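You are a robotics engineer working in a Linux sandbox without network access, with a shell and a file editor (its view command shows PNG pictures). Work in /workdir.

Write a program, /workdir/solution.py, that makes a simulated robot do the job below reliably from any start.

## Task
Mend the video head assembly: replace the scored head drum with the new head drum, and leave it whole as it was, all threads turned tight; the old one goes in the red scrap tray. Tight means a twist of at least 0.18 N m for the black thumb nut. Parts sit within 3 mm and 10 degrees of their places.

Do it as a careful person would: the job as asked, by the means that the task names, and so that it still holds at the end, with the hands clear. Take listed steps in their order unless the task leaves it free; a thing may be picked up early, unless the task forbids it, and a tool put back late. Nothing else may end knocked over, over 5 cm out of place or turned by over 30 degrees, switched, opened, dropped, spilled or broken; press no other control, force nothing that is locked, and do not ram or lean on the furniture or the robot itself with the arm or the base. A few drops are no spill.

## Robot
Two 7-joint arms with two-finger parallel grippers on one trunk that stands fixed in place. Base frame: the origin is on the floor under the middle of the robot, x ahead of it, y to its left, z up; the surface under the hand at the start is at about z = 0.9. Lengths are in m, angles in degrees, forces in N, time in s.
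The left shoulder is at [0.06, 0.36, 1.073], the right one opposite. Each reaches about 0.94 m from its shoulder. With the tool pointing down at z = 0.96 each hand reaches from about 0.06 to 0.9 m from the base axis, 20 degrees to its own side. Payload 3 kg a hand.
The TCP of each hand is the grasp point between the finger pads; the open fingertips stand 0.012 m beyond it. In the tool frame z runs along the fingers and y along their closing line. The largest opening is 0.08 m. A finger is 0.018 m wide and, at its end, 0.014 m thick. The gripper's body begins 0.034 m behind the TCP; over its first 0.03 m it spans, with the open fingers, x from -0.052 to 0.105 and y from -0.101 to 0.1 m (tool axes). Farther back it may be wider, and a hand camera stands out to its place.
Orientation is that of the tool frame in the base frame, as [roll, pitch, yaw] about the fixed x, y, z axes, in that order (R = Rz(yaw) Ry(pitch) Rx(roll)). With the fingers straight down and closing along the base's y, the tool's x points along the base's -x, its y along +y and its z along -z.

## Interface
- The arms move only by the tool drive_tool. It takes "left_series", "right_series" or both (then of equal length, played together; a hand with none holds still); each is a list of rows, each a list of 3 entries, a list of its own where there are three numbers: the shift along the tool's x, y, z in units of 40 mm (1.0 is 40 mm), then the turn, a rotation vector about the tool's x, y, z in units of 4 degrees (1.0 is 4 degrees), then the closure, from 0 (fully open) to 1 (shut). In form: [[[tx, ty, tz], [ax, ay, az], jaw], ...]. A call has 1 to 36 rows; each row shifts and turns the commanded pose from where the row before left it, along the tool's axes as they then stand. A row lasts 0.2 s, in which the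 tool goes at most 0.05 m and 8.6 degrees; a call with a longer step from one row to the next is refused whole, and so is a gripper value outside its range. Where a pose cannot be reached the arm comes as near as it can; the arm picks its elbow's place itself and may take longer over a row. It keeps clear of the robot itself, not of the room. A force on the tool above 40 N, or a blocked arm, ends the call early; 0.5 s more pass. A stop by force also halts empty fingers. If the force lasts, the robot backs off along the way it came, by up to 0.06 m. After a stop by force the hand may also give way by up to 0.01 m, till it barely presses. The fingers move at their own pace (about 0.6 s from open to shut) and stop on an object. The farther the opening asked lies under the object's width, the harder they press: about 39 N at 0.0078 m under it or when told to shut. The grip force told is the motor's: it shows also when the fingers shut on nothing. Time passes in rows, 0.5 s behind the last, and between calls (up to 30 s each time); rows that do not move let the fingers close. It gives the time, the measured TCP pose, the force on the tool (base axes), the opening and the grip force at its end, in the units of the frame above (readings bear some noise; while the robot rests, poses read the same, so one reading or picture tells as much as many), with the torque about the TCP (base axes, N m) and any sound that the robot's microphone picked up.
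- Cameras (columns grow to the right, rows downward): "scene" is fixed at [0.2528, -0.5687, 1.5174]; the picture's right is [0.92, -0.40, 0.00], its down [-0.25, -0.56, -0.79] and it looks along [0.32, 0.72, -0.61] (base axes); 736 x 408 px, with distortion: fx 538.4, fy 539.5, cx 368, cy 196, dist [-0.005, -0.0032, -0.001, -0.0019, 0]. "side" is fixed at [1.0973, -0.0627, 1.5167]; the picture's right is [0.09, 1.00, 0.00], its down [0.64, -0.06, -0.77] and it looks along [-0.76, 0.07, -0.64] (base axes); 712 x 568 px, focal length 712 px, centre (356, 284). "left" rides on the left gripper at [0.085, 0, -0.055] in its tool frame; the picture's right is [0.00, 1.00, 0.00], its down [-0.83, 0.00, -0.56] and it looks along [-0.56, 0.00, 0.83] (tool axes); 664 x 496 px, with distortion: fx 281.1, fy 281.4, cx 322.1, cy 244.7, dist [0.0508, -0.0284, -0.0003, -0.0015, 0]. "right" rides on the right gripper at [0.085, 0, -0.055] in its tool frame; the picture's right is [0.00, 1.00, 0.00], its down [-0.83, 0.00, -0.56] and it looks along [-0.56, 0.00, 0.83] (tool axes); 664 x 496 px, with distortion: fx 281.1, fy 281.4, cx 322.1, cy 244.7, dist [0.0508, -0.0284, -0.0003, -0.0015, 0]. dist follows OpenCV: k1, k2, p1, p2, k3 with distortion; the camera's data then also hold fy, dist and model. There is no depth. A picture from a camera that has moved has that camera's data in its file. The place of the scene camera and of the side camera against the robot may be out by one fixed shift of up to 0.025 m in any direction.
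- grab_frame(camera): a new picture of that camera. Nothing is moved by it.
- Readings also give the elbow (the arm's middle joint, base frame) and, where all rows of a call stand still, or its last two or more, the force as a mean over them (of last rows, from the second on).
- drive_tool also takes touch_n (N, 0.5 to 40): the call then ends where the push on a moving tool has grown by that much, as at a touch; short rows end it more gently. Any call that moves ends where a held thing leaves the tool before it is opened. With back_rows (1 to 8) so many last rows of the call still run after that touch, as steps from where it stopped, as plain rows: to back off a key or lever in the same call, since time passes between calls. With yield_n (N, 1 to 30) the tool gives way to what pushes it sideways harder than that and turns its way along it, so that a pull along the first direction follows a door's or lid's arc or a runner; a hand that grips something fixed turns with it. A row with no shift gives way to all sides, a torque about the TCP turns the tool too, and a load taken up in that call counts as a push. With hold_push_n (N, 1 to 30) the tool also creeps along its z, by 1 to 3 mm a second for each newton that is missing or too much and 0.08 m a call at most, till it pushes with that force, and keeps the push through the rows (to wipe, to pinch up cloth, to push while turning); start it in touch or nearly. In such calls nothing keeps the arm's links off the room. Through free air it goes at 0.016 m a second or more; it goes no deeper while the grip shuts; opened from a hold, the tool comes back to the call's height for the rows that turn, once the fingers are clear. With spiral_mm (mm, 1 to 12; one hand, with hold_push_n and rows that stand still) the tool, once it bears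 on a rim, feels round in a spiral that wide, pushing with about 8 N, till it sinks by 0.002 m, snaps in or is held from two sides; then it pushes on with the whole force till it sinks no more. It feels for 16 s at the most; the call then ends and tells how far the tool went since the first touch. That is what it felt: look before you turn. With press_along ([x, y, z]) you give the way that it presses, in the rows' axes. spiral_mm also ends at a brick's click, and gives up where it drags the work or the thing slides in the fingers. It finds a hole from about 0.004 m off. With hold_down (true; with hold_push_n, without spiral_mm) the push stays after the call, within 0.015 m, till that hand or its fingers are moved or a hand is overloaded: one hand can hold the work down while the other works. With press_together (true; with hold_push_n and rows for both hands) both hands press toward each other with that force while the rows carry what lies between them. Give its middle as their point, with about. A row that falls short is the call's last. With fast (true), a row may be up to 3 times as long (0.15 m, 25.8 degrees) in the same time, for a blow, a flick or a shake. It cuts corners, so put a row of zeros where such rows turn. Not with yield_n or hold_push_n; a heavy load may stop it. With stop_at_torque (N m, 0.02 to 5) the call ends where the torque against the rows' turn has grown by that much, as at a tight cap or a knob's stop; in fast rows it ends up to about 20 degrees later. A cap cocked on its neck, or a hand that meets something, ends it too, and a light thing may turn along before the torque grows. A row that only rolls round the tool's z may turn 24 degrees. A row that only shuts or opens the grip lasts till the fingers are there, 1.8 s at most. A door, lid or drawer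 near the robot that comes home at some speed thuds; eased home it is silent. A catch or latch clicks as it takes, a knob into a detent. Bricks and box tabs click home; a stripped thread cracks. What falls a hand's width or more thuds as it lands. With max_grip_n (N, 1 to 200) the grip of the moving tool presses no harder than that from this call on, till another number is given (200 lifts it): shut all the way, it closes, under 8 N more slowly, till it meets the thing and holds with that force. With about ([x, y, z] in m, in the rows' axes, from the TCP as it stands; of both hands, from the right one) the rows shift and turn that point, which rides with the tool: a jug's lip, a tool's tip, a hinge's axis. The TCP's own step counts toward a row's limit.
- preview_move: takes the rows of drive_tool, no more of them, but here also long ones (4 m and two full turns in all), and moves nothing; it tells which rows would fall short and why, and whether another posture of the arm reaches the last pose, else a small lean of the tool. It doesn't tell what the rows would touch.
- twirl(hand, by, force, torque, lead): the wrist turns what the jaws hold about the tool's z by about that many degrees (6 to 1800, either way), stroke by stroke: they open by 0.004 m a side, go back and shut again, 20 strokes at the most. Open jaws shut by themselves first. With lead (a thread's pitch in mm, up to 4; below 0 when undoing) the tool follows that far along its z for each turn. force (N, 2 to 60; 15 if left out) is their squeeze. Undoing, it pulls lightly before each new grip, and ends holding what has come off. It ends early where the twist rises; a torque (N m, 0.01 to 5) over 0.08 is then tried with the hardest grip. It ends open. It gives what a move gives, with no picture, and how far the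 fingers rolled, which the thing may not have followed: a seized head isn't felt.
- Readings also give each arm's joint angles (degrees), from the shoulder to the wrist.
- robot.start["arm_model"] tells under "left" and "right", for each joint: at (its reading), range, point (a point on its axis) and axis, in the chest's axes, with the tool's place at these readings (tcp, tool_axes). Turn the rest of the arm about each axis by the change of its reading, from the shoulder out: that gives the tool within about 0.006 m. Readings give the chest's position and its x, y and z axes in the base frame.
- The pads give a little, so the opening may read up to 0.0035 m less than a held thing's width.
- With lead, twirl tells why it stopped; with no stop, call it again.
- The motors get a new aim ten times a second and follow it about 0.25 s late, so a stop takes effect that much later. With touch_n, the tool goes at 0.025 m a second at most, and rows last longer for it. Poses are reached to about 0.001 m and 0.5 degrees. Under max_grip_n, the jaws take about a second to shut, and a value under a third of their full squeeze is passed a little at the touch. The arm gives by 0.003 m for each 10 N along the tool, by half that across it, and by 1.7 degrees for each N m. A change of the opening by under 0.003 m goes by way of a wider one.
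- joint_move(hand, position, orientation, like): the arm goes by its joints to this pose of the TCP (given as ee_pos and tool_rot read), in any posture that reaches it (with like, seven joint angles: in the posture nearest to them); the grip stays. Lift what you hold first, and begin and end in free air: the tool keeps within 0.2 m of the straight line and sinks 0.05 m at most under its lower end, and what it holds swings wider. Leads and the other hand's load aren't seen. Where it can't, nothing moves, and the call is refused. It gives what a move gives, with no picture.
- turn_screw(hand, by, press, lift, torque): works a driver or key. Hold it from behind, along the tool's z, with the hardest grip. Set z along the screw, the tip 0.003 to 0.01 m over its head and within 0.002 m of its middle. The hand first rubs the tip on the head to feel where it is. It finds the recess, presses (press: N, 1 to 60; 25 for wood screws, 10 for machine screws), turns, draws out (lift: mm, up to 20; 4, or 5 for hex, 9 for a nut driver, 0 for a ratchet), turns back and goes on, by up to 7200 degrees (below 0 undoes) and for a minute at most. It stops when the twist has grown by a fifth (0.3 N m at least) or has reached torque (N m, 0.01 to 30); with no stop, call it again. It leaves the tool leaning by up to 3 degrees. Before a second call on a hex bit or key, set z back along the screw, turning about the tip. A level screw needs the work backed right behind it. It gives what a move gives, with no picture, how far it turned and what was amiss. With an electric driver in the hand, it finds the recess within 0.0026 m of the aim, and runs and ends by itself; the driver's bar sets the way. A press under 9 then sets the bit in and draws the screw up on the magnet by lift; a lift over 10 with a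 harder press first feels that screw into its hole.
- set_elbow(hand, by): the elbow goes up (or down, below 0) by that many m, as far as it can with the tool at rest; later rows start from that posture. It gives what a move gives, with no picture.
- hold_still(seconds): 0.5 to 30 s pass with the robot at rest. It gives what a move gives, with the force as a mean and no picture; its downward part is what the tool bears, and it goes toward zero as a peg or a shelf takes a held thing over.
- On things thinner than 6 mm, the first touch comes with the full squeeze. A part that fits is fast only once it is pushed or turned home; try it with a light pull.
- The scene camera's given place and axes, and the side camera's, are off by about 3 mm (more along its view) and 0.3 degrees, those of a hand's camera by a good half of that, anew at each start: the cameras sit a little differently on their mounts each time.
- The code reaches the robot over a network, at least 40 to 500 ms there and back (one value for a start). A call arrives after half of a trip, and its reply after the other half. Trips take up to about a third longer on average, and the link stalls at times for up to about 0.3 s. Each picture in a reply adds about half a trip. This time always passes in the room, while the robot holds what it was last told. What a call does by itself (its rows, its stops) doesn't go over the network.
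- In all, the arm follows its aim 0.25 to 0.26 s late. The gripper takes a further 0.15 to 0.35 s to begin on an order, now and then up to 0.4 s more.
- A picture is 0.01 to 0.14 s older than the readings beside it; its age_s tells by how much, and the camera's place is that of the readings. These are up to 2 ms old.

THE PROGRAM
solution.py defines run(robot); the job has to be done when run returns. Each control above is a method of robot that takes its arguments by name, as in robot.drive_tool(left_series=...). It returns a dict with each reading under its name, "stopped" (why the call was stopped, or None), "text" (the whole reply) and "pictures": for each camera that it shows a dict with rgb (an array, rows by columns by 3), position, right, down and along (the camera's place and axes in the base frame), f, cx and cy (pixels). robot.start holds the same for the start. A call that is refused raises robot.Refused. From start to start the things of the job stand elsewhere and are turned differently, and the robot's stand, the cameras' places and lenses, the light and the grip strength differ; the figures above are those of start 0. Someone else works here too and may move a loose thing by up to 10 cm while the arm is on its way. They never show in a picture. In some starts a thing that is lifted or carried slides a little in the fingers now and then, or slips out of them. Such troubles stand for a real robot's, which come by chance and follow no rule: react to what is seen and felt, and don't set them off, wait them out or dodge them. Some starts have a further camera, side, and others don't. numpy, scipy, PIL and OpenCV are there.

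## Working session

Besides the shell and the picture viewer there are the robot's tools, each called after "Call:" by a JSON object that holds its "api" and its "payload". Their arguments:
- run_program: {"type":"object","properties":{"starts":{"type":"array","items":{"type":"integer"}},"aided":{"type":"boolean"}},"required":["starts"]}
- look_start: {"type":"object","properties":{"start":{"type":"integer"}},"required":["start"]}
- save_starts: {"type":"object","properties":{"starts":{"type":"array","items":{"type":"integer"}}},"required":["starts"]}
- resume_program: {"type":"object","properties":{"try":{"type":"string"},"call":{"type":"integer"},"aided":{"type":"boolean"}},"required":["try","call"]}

Start 0 reads:
time_s: 0.0
left_ee_pos: [0.6234, 0.1915, 1.2033]
left_tool_rot: [-180.0, 0.0, -180.0]
left_wrist_force: [0.0, 0.3, -0.5]
left_ft_torque: [-0.02, -0.01, -0.02]
left_gripper_width: 0.0797
left_grip_force: 0.0
left_joint angles: [11.9, 4.7, 5.0, 93.2, -0.4, 82.1, 16.9]
left_elbow: [0.1646, 0.3307, 1.3781]
right_ee_pos: [0.5764, -0.2189, 1.2225]
right_tool_rot: [180.0, 0.0, -180.0]
right_wrist_force: [0.5, -0.1, -0.7]
right_ft_torque: [0.0, -0.01, 0.02]
right_gripper_width: 0.0803
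right_grip_force: 0.0
right_joint angles: [9.4, -4.8, 5.6, 101.8, 0.5, 82.9, 14.9]
right_elbow: [0.1132, -0.3442, 1.3933]
chest position: [0.0, -0.0, 1.073]
chest axes: [[1.0, 0.0, 0.0], [0.0, 1.0, 0.0], [0.0, 0.0, 1.0]]
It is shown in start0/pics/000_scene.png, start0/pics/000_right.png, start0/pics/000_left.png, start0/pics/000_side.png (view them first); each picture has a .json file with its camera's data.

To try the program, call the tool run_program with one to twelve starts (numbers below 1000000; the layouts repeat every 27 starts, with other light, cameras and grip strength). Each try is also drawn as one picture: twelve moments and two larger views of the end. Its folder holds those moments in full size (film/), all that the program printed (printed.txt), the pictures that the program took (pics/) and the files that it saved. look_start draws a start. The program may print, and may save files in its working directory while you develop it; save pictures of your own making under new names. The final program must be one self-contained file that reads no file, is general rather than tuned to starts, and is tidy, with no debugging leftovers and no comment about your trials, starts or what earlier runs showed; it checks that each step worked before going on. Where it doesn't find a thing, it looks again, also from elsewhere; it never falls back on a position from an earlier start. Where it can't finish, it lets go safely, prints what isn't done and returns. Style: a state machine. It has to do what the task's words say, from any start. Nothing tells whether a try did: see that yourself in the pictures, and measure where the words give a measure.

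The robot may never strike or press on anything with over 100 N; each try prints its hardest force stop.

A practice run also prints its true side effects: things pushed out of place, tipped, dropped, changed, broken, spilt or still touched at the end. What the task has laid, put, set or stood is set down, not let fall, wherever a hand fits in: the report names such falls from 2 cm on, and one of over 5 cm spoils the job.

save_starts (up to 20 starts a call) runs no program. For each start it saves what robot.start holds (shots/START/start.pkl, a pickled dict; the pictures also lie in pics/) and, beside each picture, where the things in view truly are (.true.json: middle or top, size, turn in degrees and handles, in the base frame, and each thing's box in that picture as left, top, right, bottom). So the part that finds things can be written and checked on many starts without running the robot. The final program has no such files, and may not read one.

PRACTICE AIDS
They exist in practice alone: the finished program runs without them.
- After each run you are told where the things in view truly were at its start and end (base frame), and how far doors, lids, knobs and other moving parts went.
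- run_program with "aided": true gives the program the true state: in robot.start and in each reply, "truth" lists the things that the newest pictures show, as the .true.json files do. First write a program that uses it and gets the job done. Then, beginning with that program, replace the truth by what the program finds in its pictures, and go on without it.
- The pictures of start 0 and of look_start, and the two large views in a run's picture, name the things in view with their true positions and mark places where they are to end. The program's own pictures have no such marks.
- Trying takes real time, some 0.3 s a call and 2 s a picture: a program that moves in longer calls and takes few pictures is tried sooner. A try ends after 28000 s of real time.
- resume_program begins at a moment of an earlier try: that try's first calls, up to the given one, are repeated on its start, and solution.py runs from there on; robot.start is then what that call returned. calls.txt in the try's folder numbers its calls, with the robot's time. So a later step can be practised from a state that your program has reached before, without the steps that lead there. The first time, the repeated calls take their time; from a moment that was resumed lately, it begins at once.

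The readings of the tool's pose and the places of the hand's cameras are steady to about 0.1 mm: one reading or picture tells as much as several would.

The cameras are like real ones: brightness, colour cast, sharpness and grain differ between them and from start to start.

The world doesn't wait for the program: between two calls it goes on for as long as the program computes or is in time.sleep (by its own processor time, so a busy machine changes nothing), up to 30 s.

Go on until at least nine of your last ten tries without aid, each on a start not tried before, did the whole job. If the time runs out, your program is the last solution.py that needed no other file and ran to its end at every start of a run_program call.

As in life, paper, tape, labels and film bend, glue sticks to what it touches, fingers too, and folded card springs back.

```bash
cd /workdir; ls -laR . | head -50; for f in start0/pics/*.json; do echo $f; cat $f; echo; done; nproc; python3 -c "import cv2, scipy, numpy, sys; print(cv2.__version__, scipy.__version__, numpy.__version__, sys.version)"
```

```text
.:
total 16
drwxr-xr-x  4 agent agent 4096 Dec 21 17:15 .
drwxr-xr-x 22 root  root  4096 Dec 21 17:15 ..
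drwxr-xr-x  2 agent agent 4096 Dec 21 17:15 pics
drwxr-xr-x  3 agent agent 4096 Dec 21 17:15 start0

./pics:
total 8
drwxr-xr-x 2 agent agent 4096 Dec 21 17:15 .
drwxr-xr-x 4 agent agent 4096 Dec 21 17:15 ..

./start0:
total 12
drwxr-xr-x 3 agent agent 4096 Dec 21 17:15 .
drwxr-xr-x 4 agent agent 4096 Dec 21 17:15 ..
drwxr-xr-x 2 agent agent 4096 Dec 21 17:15 pics

./start0/pics:
total 1796
drwxr-xr-x 2 agent agent   4096 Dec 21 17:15 .
drwxr-xr-x 3 agent agent   4096 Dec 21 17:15 ..
-rw-r--r-- 1 agent agent    272 Jan  1  1970 000_left.json
-rw-r--r-- 1 agent agent 439864 Jan  1  1970 000_left.png
-rw-r--r-- 1 agent agent    277 Jan  1  1970 000_right.json
-rw-r--r-- 1 agent agent 433587 Jan  1  1970 000_right.png
-rw-r--r-- 1 agent agent    276 Jan  1  1970 000_scene.json
-rw-r--r-- 1 agent agent 399182 Jan  1  1970 000_scene.png
-rw-r--r-- 1 agent agent    197 Jan  1  1970 000_side.json
-rw-r--r-- 1 agent agent 532801 Jan  1  1970 000_side.png
start0/pics/000_left.json
{"position": [0.5385, 0.1911, 1.258], "right": [0.0006, 1.0, -0.0009], "down": [0.8274, 0.0, 0.5615], "along": [0.5615, -0.0012, -0.8274], "f": 281.1, "cx": 322.1, "cy": 244.7, "fy": 281.4, "dist": [0.0508, -0.0284, -0.0003, -0.0015, 0], "model": "radial", "age_s": 0.031}
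start0/pics/000_right.json
{"position": [0.4913, -0.2195, 1.2773], "right": [0.001, 1.0, -0.0005], "down": [0.8276, -0.0005, 0.5614], "along": [0.5614, -0.0009, -0.8276], "f": 281.1, "cx": 322.1, "cy": 244.7, "fy": 281.4, "dist": [0.0508, -0.0284, -0.0003, -0.0015, 0], "model": "radial", "age_s": 0.015}
start0/pics/000_scene.json
{"position": [0.2528, -0.5687, 1.5174], "right": [0.9166, -0.3999, 0.0], "down": [-0.2452, -0.562, -0.7899], "along": [0.3159, 0.724, -0.6132], "f": 538.4, "cx": 368.0, "cy": 196.0, "fy": 539.5, "dist": [-0.005, -0.0032, -0.001, -0.0019, 0], "model": "radial", "age_s": 0.043}
start0/pics/000_side.json
{"position": [1.0973, -0.0627, 1.5167], "right": [0.0925, 0.9957, 0.0], "down": [0.6397, -0.0594, -0.7663], "along": [-0.763, 0.0709, -0.6425], "f": 712.5, "cx": 356.0, "cy": 284.0, "age_s": 0.096}
2
4.12.0 1.16.1 2.3.5 3.13.15 (main, Aug  5 2026, 12:25:43) [GCC 15.3.0]
```

View /workdir/start0/pics/000_scene.png

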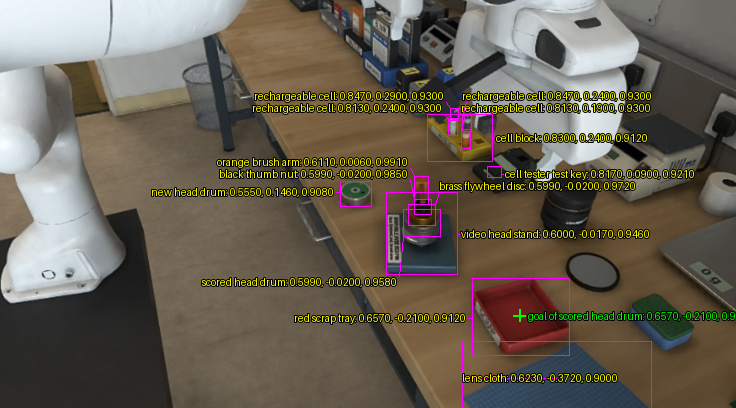

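View /workdir/start0/pics/000_right.png

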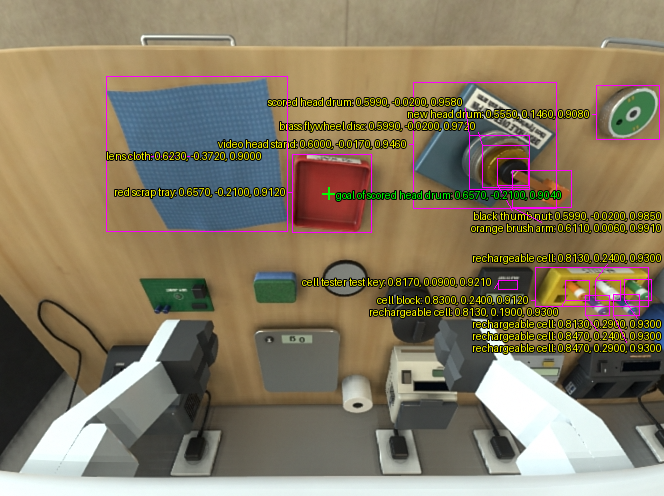

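View /workdir/start0/pics/000_left.png

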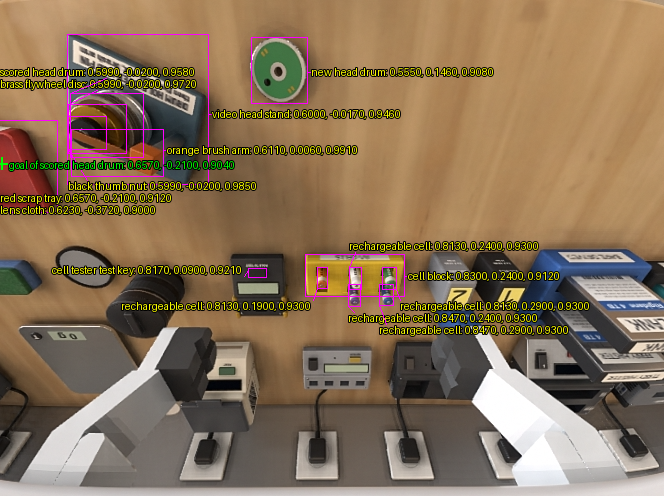

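View /workdir/start0/pics/000_side.png

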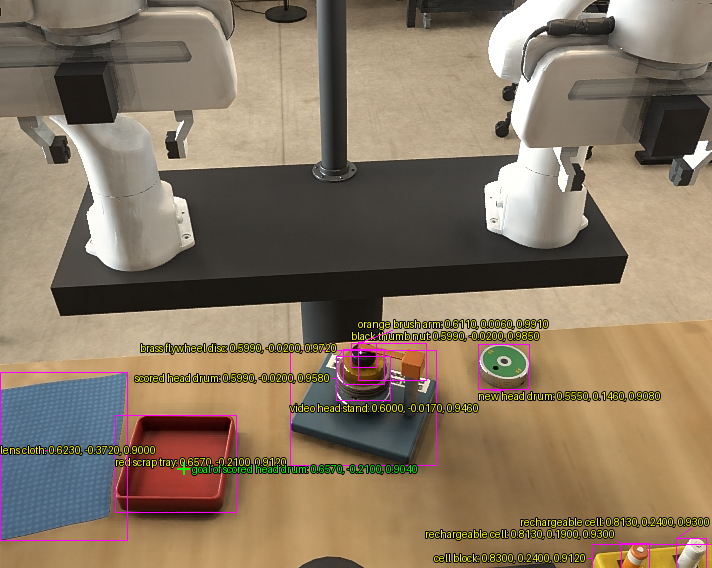

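Call:
{"api": "save_starts", "payload": {"starts": [0,1,2,3,4,5,6,7,8,9,10,11,12,13]}}

```text
shots/0: start.pkl, pics/000_scene.true.json, pics/000_right.true.json, pics/000_left.true.json, pics/000_side.true.json
shots/1: start.pkl, pics/000_scene.true.json, pics/000_right.true.json, pics/000_left.true.json, pics/000_side.true.json
shots/2: start.pkl, pics/000_scene.true.json, pics/000_right.true.json, pics/000_left.true.json, pics/000_side.true.json
shots/3: start.pkl, pics/000_scene.true.json, pics/000_right.true.json, pics/000_left.true.json, pics/000_side.true.json
shots/4: start.pkl, pics/000_scene.true.json, pics/000_right.true.json, pics/000_left.true.json, pics/000_side.true.json
shots/5: start.pkl, pics/000_scene.true.json, pics/000_right.true.json, pics/000_left.true.json, pics/000_side.true.json
shots/6: start.pkl, pics/000_scene.true.json, pics/000_right.true.json, pics/000_left.true.json, pics/000_side.true.json
shots/7: start.pkl, pics/000_scene.true.json, pics/000_right.true.json, pics/000_left.true.json, pics/000_side.true.json
shots/8: start.pkl, pics/000_scene.true.json, pics/000_right.true.json, pics/000_left.true.json, pics/000_side.true.json
shots/9: start.pkl, pics/000_scene.true.json, pics/000_right.true.json, pics/000_left.true.json, pics/000_side.true.json
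shots/10: start.pkl, pics/000_scene.true.json, pics/000_right.true.json, pics/000_left.true.json, pics/000_side.true.json
shots/11: start.pkl, pics/000_scene.true.json, pics/000_right.true.json, pics/000_left.true.json, pics/000_side.true.json
shots/12: start.pkl, pics/000_scene.true.json, pics/000_right.true.json, pics/000_left.true.json, pics/000_side.true.json
shots/13: start.pkl, pics/000_scene.true.json, pics/000_right.true.json, pics/000_left.true.json, pics/000_side.true.json
```

```bash
cd /workdir; ls shots/0 shots/0/pics; cat shots/0/pics/000_right.true.json; python3 -c "
import pickle
d=pickle.load(open('shots/0/start.pkl','rb'))
for k,v in d.items():
    if k=='pictures':
        for c,p in v.items(): print(c,{a:(b.shape if hasattr(b,'shape') and a=='rgb' else b) for a,b in p.items()})
    else: print(k,':',v)
"
```

```text
shots/0:
pics
start.pkl

shots/0/pics:
000_left.json
000_left.png
000_left.true.json
000_right.json
000_right.png
000_right.true.json
000_scene.json
000_scene.png
000_scene.true.json
000_side.json
000_side.png
000_side.true.json
{"time_s": 0.0, "things": [{"name": "video head stand", "centre": [0.6, -0.017, 0.946], "size": [0.13, 0.11, 0.092], "yaw": -115.0, "tilt": 0, "foot_top_z": [0.9, 0.992], "box": [413, 82, 556, 208]}, {"name": "new head drum", "centre": [0.555, 0.146, 0.908], "size": [0.054, 0.054, 0.016], "yaw": -53.0, "tilt": 0, "foot_top_z": [0.9, 0.916], "box": [596, 85, 659, 139]}, {"name": "brass flywheel disc", "centre": [0.599, -0.02, 0.972], "size": [0.041, 0.041, 0.012], "yaw": -115.0, "tilt": 0, "foot_top_z": [0.966, 0.978], "box": [482, 145, 529, 187]}, {"name": "black thumb nut", "centre": [0.599, -0.02, 0.985], "size": [0.025, 0.025, 0.014], "yaw": -115.0, "tilt": 0, "foot_top_z": [0.978, 0.992], "box": [497, 158, 528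, 185]}, {"name": "orange brush arm", "centre": [0.611, 0.006, 0.991], "size": [0.067, 0.02, 0.02], "yaw": -115.0, "tilt": 0, "foot_top_z": [0.981, 1.001], "box": [512, 170, 571, 207]}, {"name": "scored head drum", "centre": [0.599, -0.02, 0.958], "size": [0.054, 0.054, 0.016], "yaw": -115.0, "tilt": 0, "foot_top_z": [0.95, 0.966], "box": [469, 135, 529, 189]}, {"name": "red scrap tray", "top": [0.657, -0.21, 0.904], "size": [0.092, 0.092], "yaw": -96.0}, {"name": "red scrap tray", "centre": [0.657, -0.21, 0.912], "size": [0.1, 0.1, 0.024], "yaw": -96.0, "tilt": 0, "foot_top_z": [0.9, 0.924], "box": [292, 154, 371, 232]}, {"name": "rechargeable cell", "centre": [0.813, 0.19, 0.93], "size": [0.014, 0.014, 0.049], "yaw": -90.0, "tilt": 0, "foot_top_z": [0.906, 0.955], "box": [565, 280, 589, 300]}, {"name": "rechargeable cell", "centre": [0.813, 0.24, 0.93], "size": [0.014, 0.014, 0.049], "yaw": -90.0, "tilt": 0, "foot_top_z": [0.906, 0.955], "box": [595, 280, 620, 300]}, {"name": "rechargeable cell", "centre": [0.813, 0.29, 0.93], "size": [0.014, 0.014, 0.049], "yaw": -90.0, "tilt": 0, "foot_top_z": [0.906, 0.955], "box": [624, 279, 651, 300]}, {"name": "rechargeable cell", "centre": [0.847, 0.24, 0.93], "size": [0.014, 0.014, 0.049], "yaw": -90.0, "tilt": 0, "foot_top_z": [0.906, 0.955], "box": [585, 295, 609, 315]}, {"name": "cell tester test key", "centre": [0.817, 0.09, 0.921], "handles": [[0.816, 0.09, 0.924]], "moves": "slides", "axis": [0.27, 0.0, -0.96], "now": -0.0, "shut_open": [0.0, 0.002], "box": [498, 280, 517, 289]}, {"name": "lens cloth", "centre": [0.623, -0.372, 0.9], "corners": [[0.705, -0.273, 0.901], [0.519, -0.284, 0.901], [0.533, -0.47, 0.901], [0.721, -0.457, 0.901]], "top_z": 0.902, "box": [106, 76, 287, 231]}, {"name": "cell block", "centre": [0.83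, 0.24, 0.912], "size": [0.15, 0.07, 0.024], "yaw": -90.0, "tilt": 0, "foot_top_z": [0.9, 0.924], "box": [535, 267, 648, 306]}, {"name": "rechargeable cell", "centre": [0.847, 0.29, 0.93], "size": [0.014, 0.014, 0.049], "yaw": -90.0, "tilt": 0, "foot_top_z": [0.906, 0.955], "box": [613, 294, 639, 315]}]}stopped : None
text : time_s: 0.0
left_ee_pos: [0.6234, 0.1915, 1.2033]
left_tool_rot: [-180.0, 0.0, -180.0]
left_wrist_force: [0.0, 0.3, -0.5]
left_ft_torque: [-0.02, -0.01, -0.02]
left_gripper_width: 0.0797
left_grip_force: 0.0
left_joint angles: [11.9, 4.7, 5.0, 93.2, -0.4, 82.1, 16.9]
left_elbow: [0.1646, 0.3307, 1.3781]
right_ee_pos: [0.5764, -0.2189, 1.2225]
right_tool_rot: [180.0, 0.0, -180.0]
right_wrist_force: [0.5, -0.1, -0.7]
right_ft_torque: [0.0, -0.01, 0.02]
right_gripper_width: 0.0803
right_grip_force: 0.0
right_joint angles: [9.4, -4.8, 5.6, 101.8, 0.5, 82.9, 14.9]
right_elbow: [0.1132, -0.3442, 1.3933]
chest position: [0.0, -0.0, 1.073]
chest axes: [[1.0, 0.0, 0.0], [0.0, 1.0, 0.0], [0.0, 0.0, 1.0]]
time_s : 0.0
left_ee_pos : [0.6234, 0.1915, 1.2033]
left_tool_rot : [-180.0, 0.0, -180.0]
left_wrist_force : [0.0, 0.3, -0.5]
left_ft_torque : [-0.02, -0.01, -0.02]
left_gripper_width : 0.0797
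left_grip_force : 0.0
left_joint angles : [11.9, 4.7, 5.0, 93.2, -0.4, 82.1, 16.9]
left_elbow : [0.1646, 0.3307, 1.3781]
right_ee_pos : [0.5764, -0.2189, 1.2225]
right_tool_rot : [180.0, 0.0, -180.0]
right_wrist_force : [0.5, -0.1, -0.7]
right_ft_torque : [0.0, -0.01, 0.02]
right_gripper_width : 0.0803
right_grip_force : 0.0
right_joint angles : [9.4, -4.8, 5.6, 101.8, 0.5, 82.9, 14.9]
right_elbow : [0.1132, -0.3442, 1.3933]
chest position : [0.0, -0.0, 1.073]
chest axes : [[1.0, 0.0, 0.0], [0.0, 1.0, 0.0], [0.0, 0.0, 1.0]]
scene {'position': array([ 0.2528, -0.5687,  1.5174]), 'right': array([ 0.9166, -0.3999,  0.    ]), 'down': array([-0.2452, -0.562 , -0.7899]), 'along': array([ 0.3159,  0.724 , -0.6132]), 'f': 538.4, 'cx': 368.0, 'cy': 196.0, 'fy': 539.5, 'dist': array([-0.005 , -0.0032, -0.001 , -0.0019,  0.    ]), 'model': 'radial', 'age_s': 0.043, 'rgb': (408, 736, 3)}
right {'position': array([ 0.4913, -0.2195,  1.2773]), 'right': array([ 1.e-03,  1.e+00, -5.e-04]), 'down': array([ 8.276e-01, -5.000e-04,  5.614e-01]), 'along': array([ 0.5614, -0.0009, -0.8276]), 'f': 281.1, 'cx': 322.1, 'cy': 244.7, 'fy': 281.4, 'dist': array([ 0.0508, -0.0284, -0.0003, -0.0015,  0.    ]), 'model': 'radial', 'age_s': 0.015, 'rgb': (496, 664, 3)}
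left {'position': array([0.5385, 0.1911, 1.258 ]), 'right': array([ 6.e-04,  1.e+00, -9.e-04]), 'down': array([0.8274, 0.    , 0.5615]), 'along': array([ 0.5615, -0.0012, -0.8274]), 'f': 281.1, 'cx': 322.1, 'cy': 244.7, 'fy': 281.4, 'dist': array([ 0.0508, -0.0284, -0.0003, -0.0015,  0.    ]), 'model': 'radial', 'age_s': 0.031, 'rgb': (496, 664, 3)}
side {'position': array([ 1.0973, -0.0627,  1.5167]), 'right': array([0.0925, 0.9957, 0.    ]), 'down': array([ 0.6397, -0.0594, -0.7663]), 'along': array([-0.763 ,  0.0709, -0.6425]), 'f': 712.5, 'cx': 356.0, 'cy': 284.0, 'age_s': 0.096, 'rgb': (568, 712, 3)}
arm_model : {'left': {'at': [11.91, 4.73, 4.99, 93.16, -0.41, 82.13, 16.94], 'range': [[-164.0, 164.0], [-99.0, 99.0], [-164.0, 164.0], [6.0, 174.0], [-164.0, 164.0], [-33.0, 179.0], [-209.0, 119.0]], 'point': [[0.06, 0.36, 0.0], [0.06, 0.36, 0.0], [0.0855, 0.3546, 0.3149], [0.1641, 0.3307, 0.3082], [0.539, 0.2172, 0.3373], [0.539, 0.2172, 0.3373], [0.6232, 0.1915, 0.2303]], 'axis': [[0.0, 0.0, -1.0], [0.2064, 0.9785, 0.0], [-0.0806, 0.017, -0.9966], [0.2904, 0.9569, -0.0072], [-0.9476, 0.2886, 0.1369], [0.2914, 0.9566, 0.0], [0.0, 0.0, 1.0]], 'slides': [False, False, False, False, False, False, False], 'tcp': [0.6232, 0.1915, 0.1303], 'tool_axes': [[-1.0, -0.0001, 0.0], [-0.0001, 1.0, 0.0], [0.0, 0.0, -1.0]]}, 'right': {'at': [9.43, -4.77, 5.57, 101.8, 0.47, 82.94, 14.93], 'range': [[-164.0, 164.0], [-99.0, 99.0], [-164.0, 164.0], [6.0, 174.0], [-164.0, 164.0], [-33.0, 179.0], [-209.0, 119.0]], 'point': [[0.06, -0.36, 0.0], [0.06, -0.36, 0.0], [0.0341, -0.3643, 0.3149], [0.1135, -0.343, 0.3217], [0.4913, -0.2416, 0.3564], [0.4913, -0.2416, 0.3564], [0.5764, -0.2189, 0.2494]], 'axis': [[0.0, 0.0, 1.0], [-0.1639, 0.9865, 0.0], [-0.082, -0.0136, 0.9965], [-0.2585, 0.966,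 -0.0081], [0.9589, 0.2556, -0.1228], [-0.2576, 0.9663, 0.0], [0.0001, 0.0, -1.0]], 'slides': [False, False, False, False, False, False, False], 'tcp': [0.5764, -0.2189, 0.1494], 'tool_axes': [[-1.0, 0.0, -0.0001], [0.0, 1.0, 0.0], [0.0001, 0.0, -1.0]]}}
```

Call:
{"api": "save_starts", "payload": {"starts": [14,15,16,17,18,19,20,21,22,23,24,25,26]}}

```text
shots/14: start.pkl, pics/000_scene.true.json, pics/000_right.true.json, pics/000_left.true.json, pics/000_side.true.json
shots/15: start.pkl, pics/000_scene.true.json, pics/000_right.true.json, pics/000_left.true.json, pics/000_side.true.json
shots/16: start.pkl, pics/000_scene.true.json, pics/000_right.true.json, pics/000_left.true.json, pics/000_side.true.json
shots/17: start.pkl, pics/000_scene.true.json, pics/000_right.true.json, pics/000_left.true.json, pics/000_side.true.json
shots/18: start.pkl, pics/000_scene.true.json, pics/000_right.true.json, pics/000_left.true.json, pics/000_side.true.json
shots/19: start.pkl, pics/000_scene.true.json, pics/000_right.true.json, pics/000_left.true.json, pics/000_side.true.json
shots/20: start.pkl, pics/000_scene.true.json, pics/000_right.true.json, pics/000_left.true.json, pics/000_side.true.json
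shots/21: start.pkl, pics/000_scene.true.json, pics/000_right.true.json, pics/000_left.true.json, pics/000_side.true.json
shots/22: start.pkl, pics/000_scene.true.json, pics/000_right.true.json, pics/000_left.true.json, pics/000_side.true.json
shots/23: start.pkl, pics/000_scene.true.json, pics/000_right.true.json, pics/000_left.true.json, pics/000_side.true.json
shots/24: start.pkl, pics/000_scene.true.json, pics/000_right.true.json, pics/000_left.true.json, pics/000_side.true.json
shots/25: start.pkl, pics/000_scene.true.json, pics/000_right.true.json, pics/000_left.true.json, pics/000_side.true.json
shots/26: start.pkl, pics/000_scene.true.json, pics/000_right.true.json, pics/000_left.true.json, pics/000_side.true.json
```

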